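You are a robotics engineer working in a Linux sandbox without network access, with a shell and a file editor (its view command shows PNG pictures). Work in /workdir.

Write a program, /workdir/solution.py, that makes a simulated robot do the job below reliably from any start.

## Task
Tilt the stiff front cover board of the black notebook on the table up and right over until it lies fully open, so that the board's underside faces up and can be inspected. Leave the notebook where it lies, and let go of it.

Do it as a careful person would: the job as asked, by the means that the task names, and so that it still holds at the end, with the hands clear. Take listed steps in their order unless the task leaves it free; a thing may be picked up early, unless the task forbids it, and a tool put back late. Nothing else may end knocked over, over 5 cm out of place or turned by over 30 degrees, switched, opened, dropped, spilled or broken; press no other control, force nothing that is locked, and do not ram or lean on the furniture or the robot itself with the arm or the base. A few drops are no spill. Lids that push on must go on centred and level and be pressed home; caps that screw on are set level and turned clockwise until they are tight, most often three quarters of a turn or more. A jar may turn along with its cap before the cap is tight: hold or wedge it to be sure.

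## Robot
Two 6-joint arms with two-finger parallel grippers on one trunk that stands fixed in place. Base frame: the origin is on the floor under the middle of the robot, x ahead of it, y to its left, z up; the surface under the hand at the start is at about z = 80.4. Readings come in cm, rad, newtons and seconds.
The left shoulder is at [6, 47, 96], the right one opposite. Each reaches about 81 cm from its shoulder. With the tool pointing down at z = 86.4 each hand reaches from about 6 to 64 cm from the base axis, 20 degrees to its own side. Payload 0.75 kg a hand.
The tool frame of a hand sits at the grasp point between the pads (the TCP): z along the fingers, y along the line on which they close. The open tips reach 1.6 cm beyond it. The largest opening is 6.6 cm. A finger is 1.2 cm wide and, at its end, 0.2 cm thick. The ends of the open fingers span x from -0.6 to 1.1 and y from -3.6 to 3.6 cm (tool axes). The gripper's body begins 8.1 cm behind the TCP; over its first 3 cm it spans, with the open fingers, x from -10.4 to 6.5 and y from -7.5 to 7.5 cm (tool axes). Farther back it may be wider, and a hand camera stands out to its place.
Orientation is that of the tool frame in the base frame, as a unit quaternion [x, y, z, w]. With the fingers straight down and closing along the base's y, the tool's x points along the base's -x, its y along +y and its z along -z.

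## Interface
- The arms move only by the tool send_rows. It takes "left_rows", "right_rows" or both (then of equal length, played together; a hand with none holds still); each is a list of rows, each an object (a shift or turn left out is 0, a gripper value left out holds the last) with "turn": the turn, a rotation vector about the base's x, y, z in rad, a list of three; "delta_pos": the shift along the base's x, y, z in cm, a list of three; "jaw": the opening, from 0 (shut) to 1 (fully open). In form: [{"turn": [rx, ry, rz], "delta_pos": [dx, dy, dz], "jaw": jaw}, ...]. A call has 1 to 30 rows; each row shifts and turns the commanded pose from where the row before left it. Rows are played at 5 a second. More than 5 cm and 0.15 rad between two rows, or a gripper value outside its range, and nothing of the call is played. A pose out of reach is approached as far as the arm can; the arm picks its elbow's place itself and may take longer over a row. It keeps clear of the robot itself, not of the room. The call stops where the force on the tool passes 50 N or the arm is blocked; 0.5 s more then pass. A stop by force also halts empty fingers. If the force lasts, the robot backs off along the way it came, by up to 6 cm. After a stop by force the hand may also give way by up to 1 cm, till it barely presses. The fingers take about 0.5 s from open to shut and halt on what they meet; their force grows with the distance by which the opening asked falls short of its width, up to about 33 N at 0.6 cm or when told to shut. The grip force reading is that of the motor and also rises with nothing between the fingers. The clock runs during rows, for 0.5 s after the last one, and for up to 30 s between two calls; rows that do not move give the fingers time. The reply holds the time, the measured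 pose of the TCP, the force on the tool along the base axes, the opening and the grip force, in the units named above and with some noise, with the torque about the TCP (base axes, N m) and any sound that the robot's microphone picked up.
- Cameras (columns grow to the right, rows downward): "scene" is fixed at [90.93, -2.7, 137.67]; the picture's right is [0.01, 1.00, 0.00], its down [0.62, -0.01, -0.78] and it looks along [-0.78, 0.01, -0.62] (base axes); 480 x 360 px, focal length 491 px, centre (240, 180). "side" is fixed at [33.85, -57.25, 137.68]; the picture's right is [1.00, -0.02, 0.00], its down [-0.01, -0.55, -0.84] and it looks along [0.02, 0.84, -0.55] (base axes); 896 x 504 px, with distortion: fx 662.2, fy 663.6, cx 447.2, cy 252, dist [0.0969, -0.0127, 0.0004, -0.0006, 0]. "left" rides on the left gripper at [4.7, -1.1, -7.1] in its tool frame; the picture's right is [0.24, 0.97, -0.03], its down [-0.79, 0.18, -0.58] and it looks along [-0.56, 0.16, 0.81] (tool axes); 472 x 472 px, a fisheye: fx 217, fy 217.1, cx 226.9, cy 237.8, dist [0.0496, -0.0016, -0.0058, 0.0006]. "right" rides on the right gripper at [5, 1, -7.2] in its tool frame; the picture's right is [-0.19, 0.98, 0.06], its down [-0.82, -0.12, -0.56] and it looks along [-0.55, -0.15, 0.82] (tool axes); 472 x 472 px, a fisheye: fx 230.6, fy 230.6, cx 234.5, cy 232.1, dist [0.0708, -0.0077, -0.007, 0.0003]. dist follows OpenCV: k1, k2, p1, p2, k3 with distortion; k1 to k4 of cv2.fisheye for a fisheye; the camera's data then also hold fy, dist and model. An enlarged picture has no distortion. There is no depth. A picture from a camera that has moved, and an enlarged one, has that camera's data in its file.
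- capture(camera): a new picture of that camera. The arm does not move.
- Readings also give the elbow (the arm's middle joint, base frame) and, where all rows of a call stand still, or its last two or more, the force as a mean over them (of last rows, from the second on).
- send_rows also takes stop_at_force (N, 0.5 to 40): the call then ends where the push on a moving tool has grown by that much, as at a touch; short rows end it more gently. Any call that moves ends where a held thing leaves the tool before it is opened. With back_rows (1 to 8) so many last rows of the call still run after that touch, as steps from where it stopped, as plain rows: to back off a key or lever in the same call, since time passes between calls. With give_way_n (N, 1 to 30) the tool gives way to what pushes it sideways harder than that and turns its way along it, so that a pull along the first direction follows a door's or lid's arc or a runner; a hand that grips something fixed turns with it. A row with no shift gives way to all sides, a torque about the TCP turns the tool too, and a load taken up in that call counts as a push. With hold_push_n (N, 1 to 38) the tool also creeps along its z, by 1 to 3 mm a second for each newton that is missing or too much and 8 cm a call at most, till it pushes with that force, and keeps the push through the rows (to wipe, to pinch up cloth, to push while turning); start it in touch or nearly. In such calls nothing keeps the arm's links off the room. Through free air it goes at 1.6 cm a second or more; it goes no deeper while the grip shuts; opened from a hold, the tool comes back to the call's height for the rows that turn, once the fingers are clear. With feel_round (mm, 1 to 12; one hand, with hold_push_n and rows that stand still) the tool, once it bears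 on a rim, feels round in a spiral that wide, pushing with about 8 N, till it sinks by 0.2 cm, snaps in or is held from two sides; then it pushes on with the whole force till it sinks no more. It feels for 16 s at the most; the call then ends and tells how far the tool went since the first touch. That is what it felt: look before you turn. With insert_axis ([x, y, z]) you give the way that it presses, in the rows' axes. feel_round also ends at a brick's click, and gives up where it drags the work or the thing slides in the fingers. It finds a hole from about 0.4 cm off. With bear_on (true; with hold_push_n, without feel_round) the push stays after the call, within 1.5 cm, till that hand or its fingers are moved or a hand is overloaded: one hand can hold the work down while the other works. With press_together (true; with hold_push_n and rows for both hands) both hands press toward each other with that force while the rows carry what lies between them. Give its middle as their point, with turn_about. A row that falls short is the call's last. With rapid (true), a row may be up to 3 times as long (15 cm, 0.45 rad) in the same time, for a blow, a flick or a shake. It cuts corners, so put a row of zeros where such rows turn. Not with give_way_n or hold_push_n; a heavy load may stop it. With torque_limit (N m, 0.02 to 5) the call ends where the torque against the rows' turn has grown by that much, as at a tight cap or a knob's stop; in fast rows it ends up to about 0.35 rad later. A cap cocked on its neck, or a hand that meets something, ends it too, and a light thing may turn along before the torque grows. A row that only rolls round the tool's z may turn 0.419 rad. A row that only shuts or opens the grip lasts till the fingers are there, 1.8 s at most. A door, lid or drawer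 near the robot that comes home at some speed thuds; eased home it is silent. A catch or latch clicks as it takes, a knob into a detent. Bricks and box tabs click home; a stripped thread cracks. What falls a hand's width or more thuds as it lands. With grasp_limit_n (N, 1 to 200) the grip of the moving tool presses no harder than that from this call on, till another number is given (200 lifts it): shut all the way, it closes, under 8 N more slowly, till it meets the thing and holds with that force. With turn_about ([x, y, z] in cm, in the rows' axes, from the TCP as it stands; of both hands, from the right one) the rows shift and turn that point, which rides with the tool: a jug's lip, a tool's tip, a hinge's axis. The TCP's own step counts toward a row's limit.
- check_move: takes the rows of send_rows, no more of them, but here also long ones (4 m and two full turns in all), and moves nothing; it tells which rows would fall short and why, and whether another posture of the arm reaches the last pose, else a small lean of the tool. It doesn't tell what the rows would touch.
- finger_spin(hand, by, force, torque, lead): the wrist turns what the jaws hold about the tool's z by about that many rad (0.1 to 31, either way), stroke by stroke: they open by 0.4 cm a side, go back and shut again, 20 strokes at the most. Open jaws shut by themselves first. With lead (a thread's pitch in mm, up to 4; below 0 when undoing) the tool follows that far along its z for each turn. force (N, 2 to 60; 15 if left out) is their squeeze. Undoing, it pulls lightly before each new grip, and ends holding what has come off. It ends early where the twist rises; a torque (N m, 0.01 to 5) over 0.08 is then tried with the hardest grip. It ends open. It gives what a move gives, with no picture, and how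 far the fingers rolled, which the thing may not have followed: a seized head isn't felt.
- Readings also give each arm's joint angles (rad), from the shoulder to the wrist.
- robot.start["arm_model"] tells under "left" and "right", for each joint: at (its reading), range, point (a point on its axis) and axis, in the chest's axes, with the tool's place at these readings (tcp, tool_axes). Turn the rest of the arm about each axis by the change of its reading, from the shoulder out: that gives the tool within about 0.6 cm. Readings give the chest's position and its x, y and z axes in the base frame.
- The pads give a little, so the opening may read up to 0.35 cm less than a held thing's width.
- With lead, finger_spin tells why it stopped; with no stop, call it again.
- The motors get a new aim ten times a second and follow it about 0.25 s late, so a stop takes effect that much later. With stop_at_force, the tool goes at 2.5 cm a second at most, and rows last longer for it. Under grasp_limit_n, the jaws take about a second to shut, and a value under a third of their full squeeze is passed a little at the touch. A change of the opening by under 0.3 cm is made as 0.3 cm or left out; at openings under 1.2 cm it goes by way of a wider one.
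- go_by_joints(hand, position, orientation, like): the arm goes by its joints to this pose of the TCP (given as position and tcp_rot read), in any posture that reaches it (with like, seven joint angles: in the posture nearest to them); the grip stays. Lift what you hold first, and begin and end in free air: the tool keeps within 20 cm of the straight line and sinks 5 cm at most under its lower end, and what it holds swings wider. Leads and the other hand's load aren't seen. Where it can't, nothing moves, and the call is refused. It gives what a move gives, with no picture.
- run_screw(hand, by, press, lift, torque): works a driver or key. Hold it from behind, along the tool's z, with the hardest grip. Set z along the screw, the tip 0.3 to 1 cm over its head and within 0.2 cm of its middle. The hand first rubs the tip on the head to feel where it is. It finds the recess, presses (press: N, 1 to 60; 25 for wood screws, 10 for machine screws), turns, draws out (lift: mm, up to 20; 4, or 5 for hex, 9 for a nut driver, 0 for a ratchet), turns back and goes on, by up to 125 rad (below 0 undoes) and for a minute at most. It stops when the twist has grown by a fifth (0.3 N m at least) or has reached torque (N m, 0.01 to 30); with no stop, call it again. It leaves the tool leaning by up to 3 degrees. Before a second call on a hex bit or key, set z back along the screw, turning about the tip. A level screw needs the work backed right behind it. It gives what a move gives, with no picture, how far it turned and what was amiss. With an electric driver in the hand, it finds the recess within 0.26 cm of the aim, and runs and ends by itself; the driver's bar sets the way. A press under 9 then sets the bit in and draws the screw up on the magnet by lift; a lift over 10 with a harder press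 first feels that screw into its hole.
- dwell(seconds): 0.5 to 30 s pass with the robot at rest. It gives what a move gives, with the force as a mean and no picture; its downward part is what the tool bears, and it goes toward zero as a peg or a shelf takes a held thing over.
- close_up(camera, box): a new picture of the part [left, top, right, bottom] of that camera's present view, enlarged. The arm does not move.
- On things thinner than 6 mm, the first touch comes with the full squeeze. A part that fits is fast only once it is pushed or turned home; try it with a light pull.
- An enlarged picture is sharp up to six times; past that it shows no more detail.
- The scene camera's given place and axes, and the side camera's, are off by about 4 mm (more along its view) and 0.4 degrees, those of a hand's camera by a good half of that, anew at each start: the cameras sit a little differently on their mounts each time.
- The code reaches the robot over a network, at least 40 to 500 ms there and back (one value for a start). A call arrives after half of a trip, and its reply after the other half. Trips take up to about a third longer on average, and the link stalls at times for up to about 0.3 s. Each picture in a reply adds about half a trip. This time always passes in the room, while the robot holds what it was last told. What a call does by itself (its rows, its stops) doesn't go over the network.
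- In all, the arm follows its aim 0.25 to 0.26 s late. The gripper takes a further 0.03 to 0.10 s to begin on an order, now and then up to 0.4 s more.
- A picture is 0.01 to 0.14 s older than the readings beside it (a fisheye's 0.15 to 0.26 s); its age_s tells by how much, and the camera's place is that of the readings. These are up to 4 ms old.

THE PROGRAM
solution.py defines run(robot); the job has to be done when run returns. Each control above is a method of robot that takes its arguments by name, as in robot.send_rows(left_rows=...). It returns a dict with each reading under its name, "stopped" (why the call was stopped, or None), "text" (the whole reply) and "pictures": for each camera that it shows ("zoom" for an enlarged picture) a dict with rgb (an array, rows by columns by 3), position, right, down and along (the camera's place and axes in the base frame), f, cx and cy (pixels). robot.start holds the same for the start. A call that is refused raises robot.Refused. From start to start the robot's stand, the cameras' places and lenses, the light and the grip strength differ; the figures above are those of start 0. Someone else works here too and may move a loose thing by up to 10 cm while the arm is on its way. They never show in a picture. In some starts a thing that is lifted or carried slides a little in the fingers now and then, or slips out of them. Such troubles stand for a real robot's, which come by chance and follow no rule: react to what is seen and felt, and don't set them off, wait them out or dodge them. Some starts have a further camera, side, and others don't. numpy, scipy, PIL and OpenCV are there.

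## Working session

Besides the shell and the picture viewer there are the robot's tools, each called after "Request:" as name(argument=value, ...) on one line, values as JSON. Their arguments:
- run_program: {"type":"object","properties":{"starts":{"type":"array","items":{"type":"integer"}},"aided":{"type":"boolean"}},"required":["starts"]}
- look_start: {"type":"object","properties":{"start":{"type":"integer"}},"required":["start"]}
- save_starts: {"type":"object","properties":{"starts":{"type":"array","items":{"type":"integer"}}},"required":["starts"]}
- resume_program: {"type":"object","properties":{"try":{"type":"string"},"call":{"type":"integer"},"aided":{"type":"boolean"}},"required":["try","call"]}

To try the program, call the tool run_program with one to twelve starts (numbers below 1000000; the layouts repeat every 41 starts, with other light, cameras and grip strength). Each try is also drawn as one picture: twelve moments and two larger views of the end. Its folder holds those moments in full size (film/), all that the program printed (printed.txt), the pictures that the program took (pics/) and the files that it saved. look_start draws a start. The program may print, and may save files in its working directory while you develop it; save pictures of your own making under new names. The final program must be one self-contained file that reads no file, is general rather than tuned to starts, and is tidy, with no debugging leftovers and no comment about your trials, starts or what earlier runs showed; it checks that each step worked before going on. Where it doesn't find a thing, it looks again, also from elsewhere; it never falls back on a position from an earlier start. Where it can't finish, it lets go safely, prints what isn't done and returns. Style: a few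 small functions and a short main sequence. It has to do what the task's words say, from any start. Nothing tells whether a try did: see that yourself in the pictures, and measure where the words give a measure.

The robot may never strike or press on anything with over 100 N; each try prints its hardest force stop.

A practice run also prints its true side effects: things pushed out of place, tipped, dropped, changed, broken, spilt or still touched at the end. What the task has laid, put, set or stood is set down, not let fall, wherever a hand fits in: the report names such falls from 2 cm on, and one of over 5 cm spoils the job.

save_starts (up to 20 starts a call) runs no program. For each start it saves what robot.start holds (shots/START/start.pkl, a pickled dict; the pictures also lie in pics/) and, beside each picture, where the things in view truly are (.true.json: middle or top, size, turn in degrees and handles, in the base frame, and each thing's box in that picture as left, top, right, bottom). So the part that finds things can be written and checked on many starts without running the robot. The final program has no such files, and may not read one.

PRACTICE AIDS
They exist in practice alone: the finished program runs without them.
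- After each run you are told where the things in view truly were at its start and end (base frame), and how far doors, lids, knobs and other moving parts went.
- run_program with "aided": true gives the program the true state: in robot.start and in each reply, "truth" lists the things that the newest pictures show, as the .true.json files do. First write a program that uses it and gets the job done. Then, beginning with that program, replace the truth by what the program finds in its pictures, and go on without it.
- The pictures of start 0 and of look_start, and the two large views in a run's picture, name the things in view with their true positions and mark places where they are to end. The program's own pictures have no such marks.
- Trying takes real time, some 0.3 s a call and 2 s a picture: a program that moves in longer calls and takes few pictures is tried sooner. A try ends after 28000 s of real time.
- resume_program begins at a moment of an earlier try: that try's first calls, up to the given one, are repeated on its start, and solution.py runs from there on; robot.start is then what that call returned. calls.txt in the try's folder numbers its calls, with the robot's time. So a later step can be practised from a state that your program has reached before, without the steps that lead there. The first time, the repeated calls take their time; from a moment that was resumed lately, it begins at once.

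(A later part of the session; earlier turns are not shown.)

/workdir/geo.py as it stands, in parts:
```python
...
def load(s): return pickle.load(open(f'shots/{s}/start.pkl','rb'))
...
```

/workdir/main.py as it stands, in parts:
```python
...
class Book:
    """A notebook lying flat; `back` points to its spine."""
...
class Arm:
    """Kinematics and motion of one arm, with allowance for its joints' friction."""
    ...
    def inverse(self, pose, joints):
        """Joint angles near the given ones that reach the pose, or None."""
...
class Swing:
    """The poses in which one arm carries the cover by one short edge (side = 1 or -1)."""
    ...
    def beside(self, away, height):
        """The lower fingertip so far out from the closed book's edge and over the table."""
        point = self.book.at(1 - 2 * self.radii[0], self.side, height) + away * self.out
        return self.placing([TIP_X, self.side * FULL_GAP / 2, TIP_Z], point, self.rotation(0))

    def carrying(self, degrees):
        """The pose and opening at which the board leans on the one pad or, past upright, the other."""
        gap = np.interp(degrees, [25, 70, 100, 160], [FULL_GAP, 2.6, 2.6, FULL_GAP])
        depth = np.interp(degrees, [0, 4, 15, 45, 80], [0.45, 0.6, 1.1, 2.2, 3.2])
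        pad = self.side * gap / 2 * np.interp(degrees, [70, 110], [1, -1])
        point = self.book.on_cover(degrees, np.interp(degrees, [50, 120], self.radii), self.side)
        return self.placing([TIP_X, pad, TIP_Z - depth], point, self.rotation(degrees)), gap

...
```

```bash
cd /workdir && cat main.py && cat dbg.py && cat runs/008_start0/log.txt
```

```text
"""Open the front cover of the black notebook.

One fingertip slips under the board where it overhangs the pages at a short edge.
The board then rides loosely between the fingers while the hand follows its arc,
so that the arm's errors don't drag the notebook. Lengths are in cm.
"""
import itertools

import cv2
import numpy as np
from scipy.ndimage import map_coordinates
from scipy.optimize import least_squares
from scipy.spatial.transform import Rotation

UP = np.array([0.0, 0.0, 1.0])
HANDS = ("left", "right")
FULL_GAP = 6.6
TIP_X, TIP_Z, TIP_THICKNESS = 0.45, 1.6, 0.2
A5_WIDTH, A5_SHAPE = 15.3, 1.37  # first guess of the board's width and length per width
THICKNESS_PER_WIDTH = 0.085


class Setback(Exception):
    """A step did not work."""


def turn(vector):
    return Rotation.from_rotvec(vector).as_matrix()


def turn_vector(matrix):
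    return Rotation.from_matrix(matrix).as_rotvec()


def unit(v):
    return v / np.linalg.norm(v, axis=-1, keepdims=True)


class Book:
    """A notebook lying flat; `back` points to its spine."""

    def __init__(self, x, y, z, yaw, width, shape):
        self.values = np.array([x, y, z, yaw, width, shape])
        self.foot = self.values[:3]
        self.width, self.length, self.height = width, width * shape, width * THICKNESS_PER_WIDTH
        self.back = np.array([np.cos(yaw), np.sin(yaw), 0.0])
        self.along = np.cross(UP, self.back)

    def at(self, a, b, height=0.0):
        """Points given in half widths toward the spine and half lengths along it."""
        return (self.foot + np.multiply.outer(a, self.back) * self.width / 2
                + np.multiply.outer(b, self.along) * self.length / 2 + height * UP)

    def corners(self, height=0.0):
        return self.at([-1, 1, 1, -1], [-1, -1, 1, 1], height)

    def on_cover(self, degrees, radius, b):
        """Points of the cover when opened so far; radius is in widths from the hinge."""
        spoke = turn(np.radians(degrees) * self.along) @ -self.back
        return self.at(1, b, 0.85 * self.height) + np.multiply.outer(radius, spoke) * self.width


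# ---------------------------------------------------------------- the arms

class Arm:
    """Kinematics and motion of one arm, with allowance for its joints' friction."""
    JOINTS = [0, 1, 3, 4, 5, 6]

    def __init__(self, robot, hand):
        model, chest = robot.start["arm_model"][hand], np.array(robot.start["chest position"])
        self.robot, self.hand = robot, hand
        self.axes, points, self.zero, self.limits = (
            np.array(model[key])[self.JOINTS] for key in ("axis", "point", "at", "range"))
        self.points = points + chest
        self.tool = model["tcp"] + chest, np.array(model["tool_axes"]).T
        self.read(robot.start)
        self.aim = self.pose
        self.lags = np.zeros((2, 6))  # how far each joint trails its aim going down and up

    def read(self, reply):
        self.pose = (np.array(reply[self.hand + "_position"]),
                     Rotation.from_quat(reply[self.hand + "_tcp_rot"]).as_matrix())
        self.joints = np.array(reply[self.hand + "_joint angles"])[self.JOINTS]
        self.gap = reply[self.hand + "_grip_width"]
        self.force = np.array(reply[self.hand + "_wrist_force"])

    def forward(self, joints):
        """The tool's position, rotation and Jacobian at these joint angles."""
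        rot, shift, points, axes = np.eye(3), np.zeros(3), [], []
        for axis, point, step in zip(self.axes, self.points, turn(self.axes * (joints - self.zero)[:, None])):
            points.append(rot @ point + shift)
            axes.append(rot @ axis)
            shift, rot = shift + rot @ (point - step @ point), rot @ step
        place = rot @ self.tool[0] + shift
        return place, rot @ self.tool[1], np.hstack([np.cross(axes, place - points), axes]).T

    def inverse(self, pose, joints):
        """Joint angles near the given ones that reach the pose, or None."""
        for _ in range(40):
            place, rot, jacobian = self.forward(joints)
            miss = np.r_[pose[0] - place, turn_vector(pose[1] @ rot.T)]
            if np.abs(miss).max() < 1e-4:
                return joints
            step = np.linalg.solve(jacobian.T @ jacobian + 1e-3 * np.eye(6), jacobian.T @ miss)
            joints = np.clip(joints + step * min(1, 0.3 / np.abs(step).max()), *self.limits.T)
        return None

    def joint_change(self, pose):
        """The change of the joints that leads from the measured pose to this one."""
        ends = [self.inverse(p, self.joints) for p in (self.pose, pose)]
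        if any(end is None for end in ends):
            raise Setback("a pose is out of reach")
        return ends[1] - ends[0]

    def pose_after(self, change):
        (p0, r0, _), (p1, r1, _) = self.forward(self.joints), self.forward(self.joints + change)
        return self.pose[0] + p1 - p0, r1 @ r0.T @ self.pose[1]

    def send(self, aims, gap=None, stride=2.5):
        rows = []
        for place, rot in aims:
            shift, twist = place - self.aim[0], turn_vector(rot @ self.aim[1].T)
            count = int(max(np.linalg.norm(shift) / stride, np.linalg.norm(twist) / 0.12)) + 1
            rows += [{"delta_pos": (shift / count).tolist(), "turn": (twist / count).tolist()}] * count
            self.aim = place, rot
        if gap is not None:
            jaws = np.clip(np.linspace(self.gap, gap, len(rows) + 1)[1:] / FULL_GAP, 0, 1)
            rows = [dict(row, jaw=float(jaw)) for row, jaw in zip(rows, jaws)]
        for first in range(0, len(rows), 30):
            reply = self.robot.send_rows(**{self.hand + "_rows": rows[first:first + 30]})
            self.read(reply)
            if reply["stopped"]:
                break
        if reply["stopped"] or np.linalg.norm(self.aim[0] - self.pose[0]) > 4.5:
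            self.aim = self.pose
            raise Setback(f"the {self.hand} arm was held up")

    def travel(self, pose):
        """A long move through free air, with all joints turning evenly."""
        change = self.joint_change(pose)
        self.send([self.pose_after(change * part) for part in np.linspace(0, 1, 7)[1:]], FULL_GAP)
        self.lags[:] = self.joint_change(self.aim)

    def shift(self, offset, stride=1.0):
        self.send([(self.aim[0] + offset, self.aim[1])], stride=stride)

    def step(self, pose, gap=None, stride=0.6):
        """An exact move: each joint is aimed past its goal by as much as it has been trailing."""
        change, before = self.joint_change(pose), self.pose
        lead = np.select([change < -5e-4, change > 5e-4], self.lags, self.joint_change(self.aim))
        self.send([self.pose_after(change + lead)], gap, stride)
        moved, lag = -self.joint_change(before), self.joint_change(self.aim)
        for known, way in zip(self.lags, (-1, 1)):
            known += (lag - known) * np.select([way * moved > 0.002, way * (lag - known) > 0], [0.5, 1.0])

    def settle(self, pose, within):
        for _ in range(10):
            self.step(pose)
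            if np.abs(pose[0] - self.pose[0]).max() < within:
                return
        if np.abs(pose[0] - self.pose[0]).max() > 3 * within:
            raise Setback("the hand does not come to its place")

    def touch_down(self, depth):
        """Sink in short steps till the fingertip rests on something."""
        stalls = 0
        for _ in range(int(depth / 0.3)):
            height = self.pose[0][2]
            self.shift(-0.3 * UP)
            stalls = stalls + 1 if height - self.pose[0][2] < 0.13 else 0
            if stalls == 2:
                return
        raise Setback("the fingertip did not meet the table")

    def rest(self, ahead=26.0, inward=17.0):
        """Go to a high pose, fingers down, given from the shoulder."""
        shoulder = self.points[1]
        self.travel((shoulder + [ahead, -inward * np.sign(shoulder[1]), 13.0], np.diag([-1.0, 1.0, -1.0])))


# ---------------------------------------------------------------- seeing

class View:
    """One picture with its camera model. A hand's camera needs its arm, to mask the fingers."""

    def __init__(self, picture, arm=None):
        self.rgb = cv2.GaussianBlur(np.float32(picture["rgb"]), (0, 0), 0.8)
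        self.red, self.warmth = self.rgb[..., 0], self.rgb[..., 0] - self.rgb[..., 2]
        warm = self.warmth >= min(np.percentile(self.warmth, 90), 25)
        self.wood = np.median(self.rgb[warm & (self.red >= np.percentile(self.red[warm], 60))], axis=0)
        self.eye = np.array(picture["position"], float)
        self.axes = np.array([picture["right"], picture["down"], picture["along"]], float)
        self.centre = np.array([picture["cx"], picture["cy"]]) - 0.5
        self.focal = np.array([picture["f"], picture.get("fy", picture["f"])])
        self.angles, self.radii = self.lens(picture)
        self.arm, self.pivot = arm, arm.pose[0] if arm else self.eye
        self.hidden = np.zeros(self.red.shape, np.uint8)
        if arm:
            self.mask_fingers()

    @staticmethod
    def lens(picture):
        """A table of a ray's angle off the axis against its radius in the picture."""
        k = picture.get("dist", np.zeros(5))
        if picture.get("model") == "fisheye":
            t = np.linspace(0, 1.6, 800)
            return t, t * (1 + k[0] * t**2 + k[1] * t**4 + k[2] * t**6 + k[3] * t**8)
        t = np.linspace(0, 1.3, 800)
        return np.arctan(t), np.maximum.accumulate(t * (1 + k[0] * t**2 + k[1] * t**4 + k[4] * t**6))

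    def mask_fingers(self):
        place, rot = self.arm.pose
        tip = [[x, self.arm.gap / 2 + y, 2.0] for x in (-0.5, 1.4) for y in (-0.3, 0.5)]
        root = [[x, self.arm.gap / 2 + y, -6.0] for x in (-2.3, 3.8) for y in (-0.3, 2.6)]
        for side in (-1, 1):
            finger = np.linspace(tip, root, 8).reshape(-1, 3) * [1, side, 1]
            cv2.fillConvexPoly(self.hidden, cv2.convexHull(np.int32(self.project(finger @ rot.T + place))), 1)

    def project(self, points):
        d = (points - self.eye) @ self.axes.T
        off = np.linalg.norm(d[..., :2], axis=-1, keepdims=True) + 1e-9
        radius = np.interp(np.arctan2(off, d[..., 2:]), self.angles, self.radii)
        return self.centre + self.focal * d[..., :2] / off * radius

    def rays(self, pixels):
        d = (pixels - self.centre) / self.focal
        off = np.linalg.norm(d, axis=-1, keepdims=True) + 1e-9
        angle = np.interp(off, self.radii, self.angles)
        return np.concatenate([d / off * np.sin(angle), np.cos(angle)], -1) @ self.axes

    def correct(self, skew):
        """Turn the camera about the tool, as the hand truly stands."""
        self.eye, self.axes = self.pivot + skew @ (self.eye - self.pivot), self.axes @ skew.T
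        return self


def look(robot, camera, arm=None):
    return View(robot.capture(camera=camera)["pictures"][camera], arm)


def sample(image, pixels, outside=0):
    return map_coordinates(image, [pixels[..., 1], pixels[..., 0]], order=1, cval=outside)


def dark_outlines(view):
    """For each dark, colourless patch, the pixels at which it borders on the bright table."""
    dark = (view.warmth < 0.4 * (view.wood[0] - view.wood[2])) & (view.red < 0.75 * view.wood[0])
    dark = cv2.morphologyEx(np.uint8(dark & (view.hidden == 0)), cv2.MORPH_CLOSE, np.ones((5, 5), np.uint8))
    dark = cv2.morphologyEx(dark, cv2.MORPH_OPEN, np.ones((3, 3), np.uint8))
    _, labels, stats, _ = cv2.connectedComponentsWithStats(dark, connectivity=4)
    for label in np.flatnonzero(stats[1:, cv2.CC_STAT_AREA] > 0.004 * dark.size) + 1:
        colour = np.median(view.rgb[labels == label], axis=0)
        if np.ptp(colour) > 0.3 * colour.max() + 8:
            continue
        contours, _ = cv2.findContours(np.uint8(labels == label), cv2.RETR_EXTERNAL, cv2.CHAIN_APPROX_NONE)
        border = np.float64(contours[0][:, 0])
        out = unit(np.roll(border, -4, 0) - np.roll(border, 4, 0) + 1e-6)[:, ::-1] * [-1, 1]
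        steps = np.arange(-4, 4.01, 0.25)
        profile = sample(view.red, border[:, None] + steps[:, None] * out[:, None])
        slope = profile[:, 4:] - profile[:, :-4]
        edge = border + steps[2:-2][slope.argmax(1), None] * out
        good = (profile[:, -1] > 0.4 * view.wood[0]) & (slope.max(1) > 0.04 * view.wood[0])
        good &= sample(view.hidden, edge + 2 * out) == 0
        if good.sum() > 80:
            yield edge[good]


def misfit(book, eye, rays):
    """The angle by which each ray passes outside each of the closed book's four sides."""
    faces = [book.corners(height) - eye for height in (0.0, book.height)]
    return np.minimum(*[rays @ unit(np.cross(face, np.roll(face, -1, 0))).T for face in faces])


def fit(outlines, guess, slack=(50, 50, 50, 1, 1.5, 0.05)):
    """Fit the book and the cameras' errors to (view, rays) pairs.

    Gives the book and, for each view, its true turn and its rays' misfit in pixels.
    """
    def errors(x):
        for (view, rays), error in zip(outlines, x[6:].reshape(-1, 6)):
            shift, tilt = (0.7, 0.05) if view.arm else (0.4, 0.007)
            skew = turn(tilt * error[3:])
            eye = view.pivot + shift * error[:3] + skew @ (view.eye - view.pivot)
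            yield skew, misfit(Book(*x[:6]), eye, rays @ skew.T) * view.focal[0]

    def residuals(x, soft):
        off = np.concatenate([pixels.max(1) for _, pixels in errors(x)])
        return np.r_[0.5 * np.sign(off) * np.sqrt(np.log1p((off / soft)**2)), x[6:], (x[:6] - guess.values) / slack]

    x = np.r_[guess.values, np.zeros(6 * len(outlines))]
    for soft in (30.0, 5.0, 1.0):
        x = least_squares(residuals, x, args=(soft,), max_nfev=20, x_scale="jac").x
    return Book(*x[:6]), list(errors(x))


def sight(view):
    """The closed notebook as one picture shows it, (book, rays to its outline), or None."""
    found = []
    for edge in dark_outlines(view):
        rays = view.rays(edge[np.linspace(0, len(edge) - 1, 160).astype(int)])
        if rays[:, 2].max() > -0.08:
            continue
        centre, size, angle = cv2.minAreaRect(np.float32(rays[:, :2] / -rays[:, 2:]))
        yaw = np.radians((angle + 90 * (size[0] < size[1])) % 180 - 90)
        foot = view.eye + np.r_[centre, -1] * A5_WIDTH * (1 + A5_SHAPE) / sum(size)
        if min(size) < 0.45 * max(size) or not (15 < foot[0] < 85 and 45 < foot[2] < 105):
            continue
        book, [(_, pixels)] = fit([(view, rays)], Book(*foot, yaw, A5_WIDTH, A5_SHAPE))
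        on = np.abs(pixels.max(1)) < 1.5
        corners = view.project(book.corners())
        sides = np.abs(corners - np.roll(corners, -1, 0)).max(1)
        seen = np.bincount(pixels.argmax(1)[on], minlength=4) * len(edge) / len(rays) / sides
        if on.mean() > 0.7 and seen.min() > 0.15 and seen.mean() > 0.5 and abs(book.values[5] - A5_SHAPE) < 0.15:
            found.append((on.mean() * seen.mean(), book, rays))
    return max(found, key=lambda f: f[0])[1:] if found else None


def triangulate(sightings):
    """The book that most (view, book, rays) sightings agree on, if two or more do."""
    best, best_score = None, 1.0
    for scale in np.arange(0.7, 1.4, 0.01):
        feet = np.array([view.eye + scale * (book.foot - view.eye) for view, book, _ in sightings])
        for foot, (_, book, _) in zip(feet, sightings):
            votes = np.maximum(0, 1 - (np.linalg.norm(feet - foot, axis=1) / 6)**2)
            if votes.sum() > best_score:
                agreed = [(view, rays) for (view, _, rays), vote in zip(sightings, votes) if vote]
                best = agreed, Book(*foot, book.values[3], scale * book.width, book.values[5])
                best_score = votes.sum()
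    return fit(*best)[0] if best else None


def look_round(robot, arms):
    return [look(robot, camera, arms.get(camera)) for camera in robot.start["pictures"]]


def find_notebook(robot, arms):
    """Look with all cameras, moving the hands elsewhere till two of them agree."""
    for lookout in (None, (22, 33), (26, 15), (24, -12), (14, 36), (34, 33)):
        if lookout:
            for arm in arms.values():
                arm.rest(*lookout)
        views = look_round(robot, arms)
        book = triangulate([(view, *seen) for view in views if (seen := sight(view))])
        if book:
            return book, views
    raise Setback("the closed notebook is not to be seen")


# ---------------------------------------------------------------- the hand's way

class Swing:
    """The poses in which one arm carries the cover by one short edge (side = 1 or -1)."""

    def __init__(self, arm, book, side, radii, slants):
        self.arm, self.book, self.side, self.radii, self.slants = arm, book, side, radii, slants
        self.skew = np.eye(3)  # the hand's true turn against its readings
        self.tip_error = np.zeros(3)

    @property
    def out(self):
        return self.side * self.book.along

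    def rotation(self, degrees):
        """Fingers pointing in over the edge and down, their pads as flat to the board as may be."""
        dip = np.radians(np.interp(degrees, [4, 15, 30, 90], [28, 20, 22, 40]))
        slant = np.radians(np.interp(degrees, [15, 100], self.slants))
        z = np.cos(dip) * (np.sin(slant) * self.book.back - np.cos(slant) * self.out) - np.sin(dip) * UP
        y = -self.side * turn(np.radians(degrees) * self.book.along) @ UP
        y = unit(y - (y @ z) * z)
        return np.column_stack([np.cross(y, z), y, z])

    def placing(self, tool_point, point, rot):
        return point - rot @ (tool_point + self.tip_error), self.skew.T @ rot

    def beside(self, away, height):
        """The lower fingertip so far out from the closed book's edge and over the table."""
        point = self.book.at(1 - 2 * self.radii[0], self.side, height) + away * self.out
        return self.placing([TIP_X, self.side * FULL_GAP / 2, TIP_Z], point, self.rotation(0))

    def carrying(self, degrees):
        """The pose and opening at which the board leans on the one pad or, past upright, the other."""
        gap = np.interp(degrees, [25, 70, 100, 160], [FULL_GAP, 2.6, 2.6, FULL_GAP])
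        depth = np.interp(degrees, [0, 4, 15, 45, 80], [0.45, 0.6, 1.1, 2.2, 3.2])
        pad = self.side * gap / 2 * np.interp(degrees, [70, 110], [1, -1])
        point = self.book.on_cover(degrees, np.interp(degrees, [50, 120], self.radii), self.side)
        return self.placing([TIP_X, pad, TIP_Z - depth], point, self.rotation(degrees)), gap

    def in_reach(self):
        """Whether the whole way keeps off the joints' limits, a straight wrist and the robot itself."""
        arm, joints = self.arm, self.arm.joints
        poses = [self.beside(3, 12), self.beside(3, 0)] + [self.carrying(d)[0] for d in range(0, 181, 15)]
        poses += [(poses[-1][0] + 4 * self.out + rise * UP, poses[-1][1]) for rise in (0, 4)]
        for place, rot in poses:
            joints = arm.inverse((place + unit(place - arm.points[1]), rot), joints)
            if joints is None or np.abs(arm.limits.T - joints).min() < 0.08 or joints[4] < 0.2:
                return False
        poses.insert(2, (poses[1][0] - [2.5, 0, 0], poses[1][1]))
        poses.insert(0, arm.pose_after(arm.joint_change(poses[0]) / 2))
        rows = [{"delta_pos": (b[0] - a[0]).tolist(), "turn": turn_vector(b[1] @ a[1].T).tolist()}
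                for a, b in zip([arm.aim] + poses, poses)]
        return "fall short" not in arm.robot.check_move(**{arm.hand + "_rows": rows})["text"]


def bare_share(book, side, views):
    """How much of the table beside this short edge some camera sees bare."""
    points = book.at(*np.meshgrid(np.linspace(-0.8, 2.4, 12), side * np.linspace(1.2, 2.6, 8)))
    bare = []
    for view in views:
        pixels = view.project(points)
        bare.append((sample(view.rgb[..., 1], pixels) > 0.65 * view.wood[1])
                    & (sample(view.warmth, pixels) > 0.5 * (view.wood[0] - view.wood[2])))
    return np.any(bare, axis=0).mean()


def plan_swing(arms, book, views):
    """The most comfortable way in reach, by the edge with more room beside it if possible."""
    starts = [(0.7, 0), (0.55, 0), (0.7, 20), (0.55, -20), (0.8, 35), (0.4, -20)]
    ends = [(0.6, 25), (0.5, 35), (0.4, 45), (0.35, 55)]
    for side in sorted((1, -1), key=lambda s: -bare_share(book, s, views)):
        by_distance = sorted(arms.values(), key=lambda arm: np.linalg.norm(arm.points[1] - book.at(0, 2 * side)))
        for arm, start, end in itertools.product(by_distance, starts, ends):
            swing = Swing(arm, book, side, *zip(start, end))
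            if swing.in_reach():
                return swing
    raise Setback("neither hand can reach the cover's whole way")


# ---------------------------------------------------------------- the steps

def take_aim(robot, swing, tolerance):
    """Place the book against the hand by the hand's own camera; gives the corrected view."""
    view = look(robot, swing.arm.hand, swing.arm)
    seen = sight(view)
    if seen is None:
        raise Setback("the hand's camera does not show the notebook")
    book, [(skew, _)] = fit([(view, seen[1])], swing.book, slack=(50, 50, 50, 0.005, 0.01, 0.01))
    if np.linalg.norm(book.foot - swing.book.foot) > tolerance or np.linalg.norm(turn_vector(skew)) > 0.2:
        raise Setback("the notebook is not where it was seen")
    swing.book, swing.skew = book, skew
    return view.correct(skew)


def gauge_fingertip(swing, view):
    """With the tip on the table, its true place is where the ray to it meets the table."""
    place, rot = swing.arm.pose[0], swing.skew @ swing.arm.pose[1]
    tip = np.array([TIP_X, swing.side * FULL_GAP / 2, TIP_Z])
    z, x = np.meshgrid(np.arange(-1.3, 1.3, 0.03), np.linspace(-0.2, 0.2, 5))
    strip = (tip + np.stack([x, 0 * x, z], -1)) @ rot.T + place
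    profile = sample(view.red, view.project(strip)).min(0)
    ray = strip[2, np.argmax(profile[4:] - profile[:-4]) + 2] - view.eye
    point = view.eye + ray * (swing.book.foot[2] + TIP_THICKNESS - view.eye[2]) / ray[2]
    swing.tip_error = (point - place) @ rot - tip
    if np.linalg.norm(swing.tip_error) > 1.5:
        raise Setback("the hand came to rest on something other than the table")


def approach(robot, swing):
    """Set the fingertip on the table beside the edge, looking again on the way down."""
    arm = swing.arm
    arm.travel(swing.beside(3, 12))
    take_aim(robot, swing, 4.5)
    arm.step(swing.beside(2.5, 4), stride=2)
    take_aim(robot, swing, 1.5)
    arm.step(swing.beside(2, 1.2))
    arm.touch_down(3.5)
    gauge_fingertip(swing, take_aim(robot, swing, 1.0))


def catch_cover(robot, swing):
    """Slip the fingertip between the two boards and raise the upper one a little."""
    arm, height = swing.arm, 0.55 * swing.book.height
    arm.settle(swing.beside(1.2, height), 0.15)
    take_aim(robot, swing, 1.0)
    arm.settle(swing.beside(0.5, height), 0.12)
    for away in (0.05, -0.35):
        arm.step(swing.beside(away, height))
    for degrees in (0, 2, 4, 7, 10):
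        arm.step(*swing.carrying(degrees))
    look(robot, arm.hand, arm)


def carry_over(robot, swing):
    for degrees in (15, 20, 26, *range(32, 161, 8)):
        swing.arm.step(*swing.carrying(degrees))
        if degrees in (48, 128):
            look(robot, swing.arm.hand, swing.arm)


def lay_down(swing):
    """Bring the fingertip down to the table and draw it out, so that the board slides down it."""
    arm = swing.arm
    arm.step(*swing.carrying(166))
    arm.touch_down(5.0)
    place, rot = arm.pose
    arm.settle((place + 0.3 * UP, rot), 0.2)
    for away in (0.7, 1.4, 2.1, 3.0, 4.0):
        arm.step((place + 0.3 * UP + away * swing.out, rot), stride=0.3)
    arm.step((place + 4 * UP + 4 * swing.out, rot), stride=1.5)


def run(robot):
    arms = {hand: Arm(robot, hand) for hand in HANDS}
    book, views = find_notebook(robot, arms)
    for arm in arms.values():
        arm.rest()
    swing = plan_swing(arms, book, views)
    approach(robot, swing)
    catch_cover(robot, swing)
    carry_over(robot, swing)
    lay_down(swing)
    swing.arm.rest()
    look_round(robot, arms)


# ---- development wrapper
np.set_printoptions(precision=2, suppress=True, linewidth=190)
_LOG = open('log.txt', 'w')
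def _p(*a): print(*a, file=_LOG, flush=True)
class _R:
    def __init__(s, r): s.r = r; s.start = r.start; s.Refused = r.Refused; s.last = r.start
    def __getattr__(s, n):
        def f(**k):
            out = getattr(s.r, n)(**k)
            if n == 'send_rows':
                s.last = out
                if 'sound' in out['text'] or 'short' in out['text'] or out['stopped']: _p('TEXT', out['stopped'], [l for l in out['text'].split('\n') if not l.startswith(('left_', 'right_', 'chest', 'time'))])
            if n == 'check_move': _p('check', {a: b for a, b in out.items() if a != 'truth'})
            return out
        return f
_tag = ['']
def _wrap(owner, name, after):
    f = owner[name] if isinstance(owner, dict) else getattr(owner, name)
    def g(*a, **k):
        out = f(*a, **k); after(out, *a, **k); return out
    owner.__setitem__(name, g) if isinstance(owner, dict) else setattr(owner, name, g)
def _tr(arm):
    T = {t['name']: t for t in arm.robot.last.get('truth', [])}
    c = T.get('notebook cover', {}); return f"| {c.get('now')} {c.get('pivot')} {T.get('notebook', {}).get('yaw')}"
_wrap(Swing, 'carrying', lambda o, s, d: _tag.__setitem__(0, f'deg{d}'))
_wrap(Swing, 'beside', lambda o, s, a, h: _tag.__setitem__(0, f'bes{a},{h:.1f}'))
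_wrap(Arm, 'step', lambda o, a, pose, *r, **k: _p(a.robot.last['time_s'], 'step', _tag[0], 'err', a.pose[0] - pose[0], 'gap', a.gap, 'F', a.force, _tr(a)))
_wrap(Arm, 'shift', lambda o, a, *r, **k: _p(a.robot.last['time_s'], 'shift', a.pose[0], 'gap', a.gap, 'F', a.force, _tr(a)))
_wrap(Arm, 'travel', lambda o, a, pose: _p(a.robot.last['time_s'], 'travel', a.hand, pose[0], 'err', a.pose[0] - pose[0], a.joints, _tr(a)))
_wrap(globals(), 'find_notebook', lambda o, *a: _p('found', o[0].values))
_wrap(globals(), 'plan_swing', lambda o, *a: _p('plan', o.arm.hand, o.side, o.radii, o.slants))
_wrap(globals(), 'take_aim', lambda o, r, s, *a: _p('aim', s.book.values.round(3).tolist(), np.degrees(turn_vector(s.skew)).round(2).tolist()))
_wrap(globals(), 'gauge_fingertip', lambda o, s, v: _p('tip', s.tip_error))
_run = run
def run(robot): _run(_R(robot))
found [39.43 -0.38 79.67  0.05 15.61  1.37]
4.5 travel left [ 32.01  29.98 109.  ] err [ 0.36 -0.49 -0.05] [ 0.58 -0.13  1.62  0.    1.66  0.58] | -0.0 [47.7, 0.2, 81.5] -177.0
7.5 travel right [ 32.01 -30.02 109.  ] err [0.37 0.48 0.01] [ 0.58 -0.14  1.62  0.    1.66  0.58] | -0.0 [47.7, 0.2, 81.5] -177.0
```

```bash
cd /workdir && cat tr.py geo.py show.py mont.py; ls; ls runs shots | head -100
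```

```text
import json,glob,pickle,os
def truth(s):
    T={}
    for f in sorted(glob.glob(f'shots/{s}/pics/*.true.json')):
        for t in json.load(open(f))['things']:
            T[t['name']]=t
    return T
if __name__=='__main__':
  for s in sorted(map(int,os.listdir('shots'))):
    T=truth(s)
    c=T['notebook cover'];n=T['notebook']
    st=pickle.load(open(f'shots/{s}/start.pkl','rb'))
    print(s,n['centre'],n['size'],n['yaw'],n['foot_top_z'],'cov',c['centre'][2],'piv',c['pivot'],c['axis'],c['now'],c['shut_open'],list(st['pictures']), [(k,v['centre'][:2]) for k,v in T.items() if 'note' not in k and 'lid' not in k])
import numpy as np,cv2,pickle
from tr import truth
def project(p,X):
    d=np.asarray(X,float)-p['position']
    x,y,z=d@np.array(p['right']),d@np.array(p['down']),d@np.array(p['along'])
    r=np.hypot(x,y)+1e-9
    k=p.get('dist')
    if p.get('model')=='fisheye':
        t=np.arctan2(r,z); s=t*(1+k[0]*t**2+k[1]*t**4+k[2]*t**6+k[3]*t**8)/r
        a,b=x*s,y*s
    else:
        a,b=x/z,y/z
        if k is not None:
            q=a*a+b*b; g=1+k[0]*q+k[1]*q*q+k[4]*q**3
            a,b=a*g+2*k[2]*a*b+k[3]*(q+2*a*a),b*g+k[2]*(q+2*b*b)+2*k[3]*a*b
    return np.stack([p['cx']+p['f']*a,p['cy']+p.get('fy',p['f'])*b],-1)
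def load(s): return pickle.load(open(f'shots/{s}/start.pkl','rb'))
def tbook(T):
    c=T['notebook cover'];n=T['notebook']
    d=np.array(c['pivot'])-c['centre']
    yaw=np.arctan2(-c['axis'][0],c['axis'][1])
    return np.array([c['centre'][0],c['centre'][1],c['centre'][2]+.1,yaw,n['size'][0],n['size'][1]])
def outline(b,n=20,dz=0):
    u=np.array([np.cos(b[3]),np.sin(b[3]),0]);v=np.array([-u[1],u[0],0])
    C=[b[:3]+[0,0,dz]+a*u*b[4]/2+c*v*b[5]/2 for a,c in((-1,-1),(1,-1),(1,1),(-1,1))]
    return np.concatenate([np.linspace(C[i],C[(i+1)%4],n) for i in range(4)])
def rays(p,uv):
    uv=np.asarray(uv,float).reshape(-1,2)
    a=(uv[:,0]-p['cx'])/p['f'];b=(uv[:,1]-p['cy'])/p.get('fy',p['f']);k=p.get('dist')
    if p.get('model')=='fisheye':
        r=np.hypot(a,b)+1e-9;T=np.linspace(0,1.7,400)
        t=np.interp(r,T*(1+k[0]*T**2+k[1]*T**4+k[2]*T**6+k[3]*T**8),T)
        d=np.c_[a/r*np.sin(t),b/r*np.sin(t),np.cos(t)]
    else:
        if k is not None:
            ab=cv2.undistortPoints(np.c_[a,b][:,None],np.eye(3),np.array(k))[:,0];a,b=ab.T
        d=np.c_[a,b,np.ones(len(a))];d/=np.linalg.norm(d,axis=1)[:,None]
    return d@np.array([p['right'],p['down'],p['along']])
from mont import *
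import glob,sys
d=sys.argv[1];pat=sys.argv[2] if len(sys.argv)>2 else ''
F=[f for f in sorted(glob.glob(f'runs/{d}*/pics/*{pat}*.png')) if '/000_' not in f]
if len(sys.argv)>3: F=eval('F['+sys.argv[3]+']')
def rd(f):
    i=cv2.imread(f);s=min(1,480/i.shape[1]);i=cv2.resize(i,None,fx=s,fy=s,interpolation=cv2.INTER_AREA)
    return np.uint8(255*(i/255.)**0.7)
mont([rd(f) for f in F],4,'my/z.png',[f.split('/')[-1] for f in F])
import sys,cv2,numpy as np
def mont(ims,cols,out,labels=None):
    h=max(i.shape[0] for i in ims);w=max(i.shape[1] for i in ims)
    rows=(len(ims)+cols-1)//cols
    M=np.zeros((rows*h,cols*w,3),np.uint8)
    for k,i in enumerate(ims):
        r,c=divmod(k,cols)
        M[r*h:r*h+i.shape[0],c*w:c*w+i.shape[1]]=i
        if labels: cv2.putText(M,str(labels[k]),(c*w+4,r*h+16),0,0.55,(0,255,255),2)
    cv2.imwrite(out,M)
dbg.py
geo.py
kin.py
lib0.py
lib1.py
main.py
mont.py
my
pics
runs
shots
show.py
solution.py
start0
t1.py
t2.py
t3.py
tr.py
vis.py
runs:
003_start0
003_start1
005_start0
006_start0
007_start0
007_start11
007_start7
008_start0

shots:
0
1
10
1000
1001
1002
1003
1004
1005
1006
1007
1008
1009
11
12
125
13
14
15
16
166
17
18
19
2
20
21
22
23
24
25
26
27
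28
29
3
30
31
32
33
34
35
36
37
38
39
4
40
41
42
43
48
5
54
6
7
73
8
84
9
```

```bash
cd /workdir && cat > t4.py <<'EOF'
from main import *
from geo import load
np.set_printoptions(precision=2,suppress=True,linewidth=180)
class R: pass
r=R(); r.start=load(0)
print(r.start['arm_model']['left'])
arm=Arm(r,'left')
book=Book(39.43,-0.38,79.67,0.05,15.61,1.37)
sw=Swing(arm,book,1,(0.7,0.6),(0,25))
j=np.array([0.58,-0.13,1.62,0,1.66,0.58])
poses = [sw.beside(3, 12), sw.beside(3, 0)] + [sw.carrying(d)[0] for d in range(0, 181, 15)]
for p in poses:
    k=arm.inverse(p,j); print(p[0],p[1].T.ravel(),k)
    if k is not None: j=k
EOF
python3 t4.py; cat kin.py; sed -n 1,80p lib1.py
```

```text
{'at': [1.04632, 0.21066, 0.0, 1.28631, 0.0, 1.66033, 1.0451], 'range': [[-3.05433, 3.05433], [-1.81514, 1.22173], [0.0, 0.0], [0.03491, 3.10669], [-3.05433, 3.05433], [-1.8326, 2.19911], [-3.05433, 3.05433]], 'point': [[6.0, 47.0, -4.81], [6.0, 47.0, 0.0], [6.0, 47.0, 0.0], [12.06, 36.53, 28.09], [22.05, 19.27, 29.57], [27.04, 10.63, 30.31], [26.96, 10.77, 19.83]], 'axis': [[0.0, 0.0, -1.0], [0.8656, 0.5008, 0.0], [0.0, 0.0, 0.0], [0.8656, 0.5008, 0.0], [-0.4994, 0.8632, -0.0738], [0.8656, 0.5008, 0.0001], [0.0078, -0.0135, 0.9999]], 'slides': [False, False, False, False, False, False, False], 'tcp': [26.89, 10.9, 10.33], 'tool_axes': [[-1.0, 0.0004, 0.007], [0.0005, 0.9999, 0.0135], [-0.007, 0.0135, -0.9999]]}
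[36.08 13.03 95.33] [-1.   -0.05 -0.   -0.02  0.47 -0.88  0.04 -0.88 -0.47] [ 0.51  0.17  2.12  1.51  0.85 -0.56]
[36.08 13.03 83.33] [-1.   -0.05 -0.   -0.02  0.47 -0.88  0.04 -0.88 -0.47] [ 0.51  0.5   2.16  1.83  0.89 -1.05]
[36.25  9.63 84.25] [-1.   -0.05 -0.   -0.02  0.47 -0.88  0.04 -0.88 -0.47] [ 0.59  0.51  2.09  1.86  0.83 -0.97]
[37.51  9.66 86.66] [-0.96 -0.14  0.26 -0.29  0.31 -0.9   0.05 -0.94 -0.34] [ 0.55  0.52  2.07  1.91  0.97 -0.74]
[39.33  9.53 88.46] [-0.82 -0.3   0.48 -0.56  0.25 -0.79  0.12 -0.92 -0.37] [ 0.55  0.46  2.05  1.9   0.87 -0.38]
[41.2   9.6  89.47] [-0.62 -0.45  0.64 -0.76  0.16 -0.62  0.18 -0.88 -0.45] [0.56 0.42 2.01 1.84 0.73 0.01]
[43.32  9.78 90.01] [-0.39 -0.57  0.73 -0.89  0.03 -0.46  0.24 -0.82 -0.52] [0.57 0.4  1.95 1.72 0.61 0.41]
[45.42  9.84 89.93] [-0.17 -0.64  0.75 -0.94 -0.12 -0.31  0.29 -0.76 -0.58] [0.58 0.41 1.87 1.55 0.51 0.8 ]
[47.19  9.88 89.47] [ 0.03 -0.67  0.74 -0.95 -0.26 -0.19  0.32 -0.69 -0.64] [0.59 0.44 1.79 1.31 0.43 1.23]
[48.67  9.53 88.73] [ 0.24 -0.6   0.76 -0.9  -0.42 -0.06  0.36 -0.68 -0.64] [0.59 0.48 1.75 1.32 0.38 1.44]
[50.14  8.94 87.82] [ 0.46 -0.47  0.75 -0.81 -0.56  0.14  0.36 -0.68 -0.64] [0.59 0.54 1.68 1.29 0.39 1.72]
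[52.01  8.38 86.99] [ 0.69 -0.28  0.67 -0.63 -0.68  0.37  0.36 -0.68 -0.64] [0.57 0.6  1.59 1.24 0.41 2.08]
[53.94  7.84 85.95] [ 0.87 -0.02  0.5  -0.35 -0.74  0.58  0.36 -0.68 -0.64] [0.56 0.67 1.5  1.19 0.43 2.5 ]
[55.85  7.66 84.47] [ 0.93  0.25  0.25 -0.01 -0.69  0.72  0.36 -0.68 -0.64] [0.54 0.75 1.4  1.16 0.44 2.89]
[57.21  7.99 82.3 ] [ 0.88  0.47  0.    0.3  -0.57  0.77  0.36 -0.68 -0.64] None
import numpy as np
from scipy.spatial.transform import Rotation as Rot
from scipy.optimize import least_squares
def rv(v): return Rot.from_rotvec(v).as_matrix()
def fk(m,q,chest=np.array([0,0,96.]),pts=False):
    R=np.eye(3);t=np.zeros(3);P=[]
    for a,p,q0,qq in zip(m['axis'],m['point'],m['at'],q):
        P.append(R@p+t+chest)
        r=rv(np.array(a)*(qq-q0)); t=t+R@(p-r@p); R=R@r
    out=(R@m['tcp']+t+chest,R@np.array(m['tool_axes']).T)
    return out+(np.array(P),) if pts else out
def ik(m,p,R,q0):
    idx=[0,1,3,4,5,6];rg=np.array(m['range'])[idx]
    def full(x): return np.insert(x,2,0)
    def f(x):
        a,b=fk(m,full(x)); return np.r_[a-p,20*Rot.from_matrix(b@R.T).as_rotvec()]
    r=least_squares(f,np.clip(np.array(q0)[idx],rg[:,0]+1e-3,rg[:,1]-1e-3),bounds=rg.T,max_nfev=30)
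    return full(r.x),np.linalg.norm(r.fun)
J6=[0,1,3,4,5,6]
class Arm2(Arm):
    def __init__(s,robot,hand):
        m=robot.start['arm_model'][hand];s.ax=np.array(m['axis'])[J6];ch=np.array(robot.start['chest position'])
        s.pt=np.array(m['point'])[J6]+ch;s.q0=np.array(m['at'])[J6];s.tcp=np.array(m['tcp'])+ch;s.R0=np.array(m['tool_axes']).T
        super().__init__(robot,hand);s.hi=np.zeros(6);s.lo=np.zeros(6)
    def read(s,r):
        super().read(r);s.q=np.array(r[s.hand+'_joint angles'])[J6]
    def fk(s,q):
        R=np.eye(3);t=np.zeros(3);P=[];A=[]
        for a,p,d in zip(s.ax,s.pt,q-s.q0):
            P.append(R@p+t);A.append(R@a);r=rv(a*d);t=t+R@(p-r@p);R=R@r
        p=R@s.tcp+t;A=np.array(A)
        return p,R@s.R0,np.r_[np.cross(A,p-np.array(P)).T,A.T]
    def dq(s,p,R):
        p0,R0,J=s.fk(s.q);p=p0+p-s.p;R=R@s.R.T@R0;q=s.q.copy()
        for i in range(4):
            a,B,J=s.fk(q);q=q+np.linalg.solve(J,np.r_[p-a,lg(R@B.T)])
        return q-s.q
    def fine(s,p,R,jaw=None,step=.5,hold=0,tag=''):
        want=s.dq(p,R);lag=s.dq(s.cp,s.cR);q=s.q
        lead=np.where(want>5e-4,s.hi,np.where(want<-5e-4,s.lo,lag))
        p0,R0,_=s.fk(s.q);a,B,_=s.fk(s.q+want+lead)
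        s.quiet=True;s.go(s.p+a-p0,B@R0.T@s.R,jaw,step=step,hold=hold);s.quiet=False
        lag=s.dq(s.cp,s.cR);mv=s.q-q
        s.hi=np.where(mv>.0025,lag,np.maximum(s.hi,lag));s.lo=np.where(mv<-.0025,lag,np.minimum(s.lo,lag))
        k=lambda x:np.round(x*1000).astype(int)
        print(tag,'want',k(want),'mv',k(mv),'lag',k(lag),'tip err',s.p+s.R@tip-p-R@tip,s.r['stopped'] or '')
    def show(s,tag):
        if not getattr(s,'quiet',0): super().show(tag)
tip=np.array([0.25,3.4,1.6])
```

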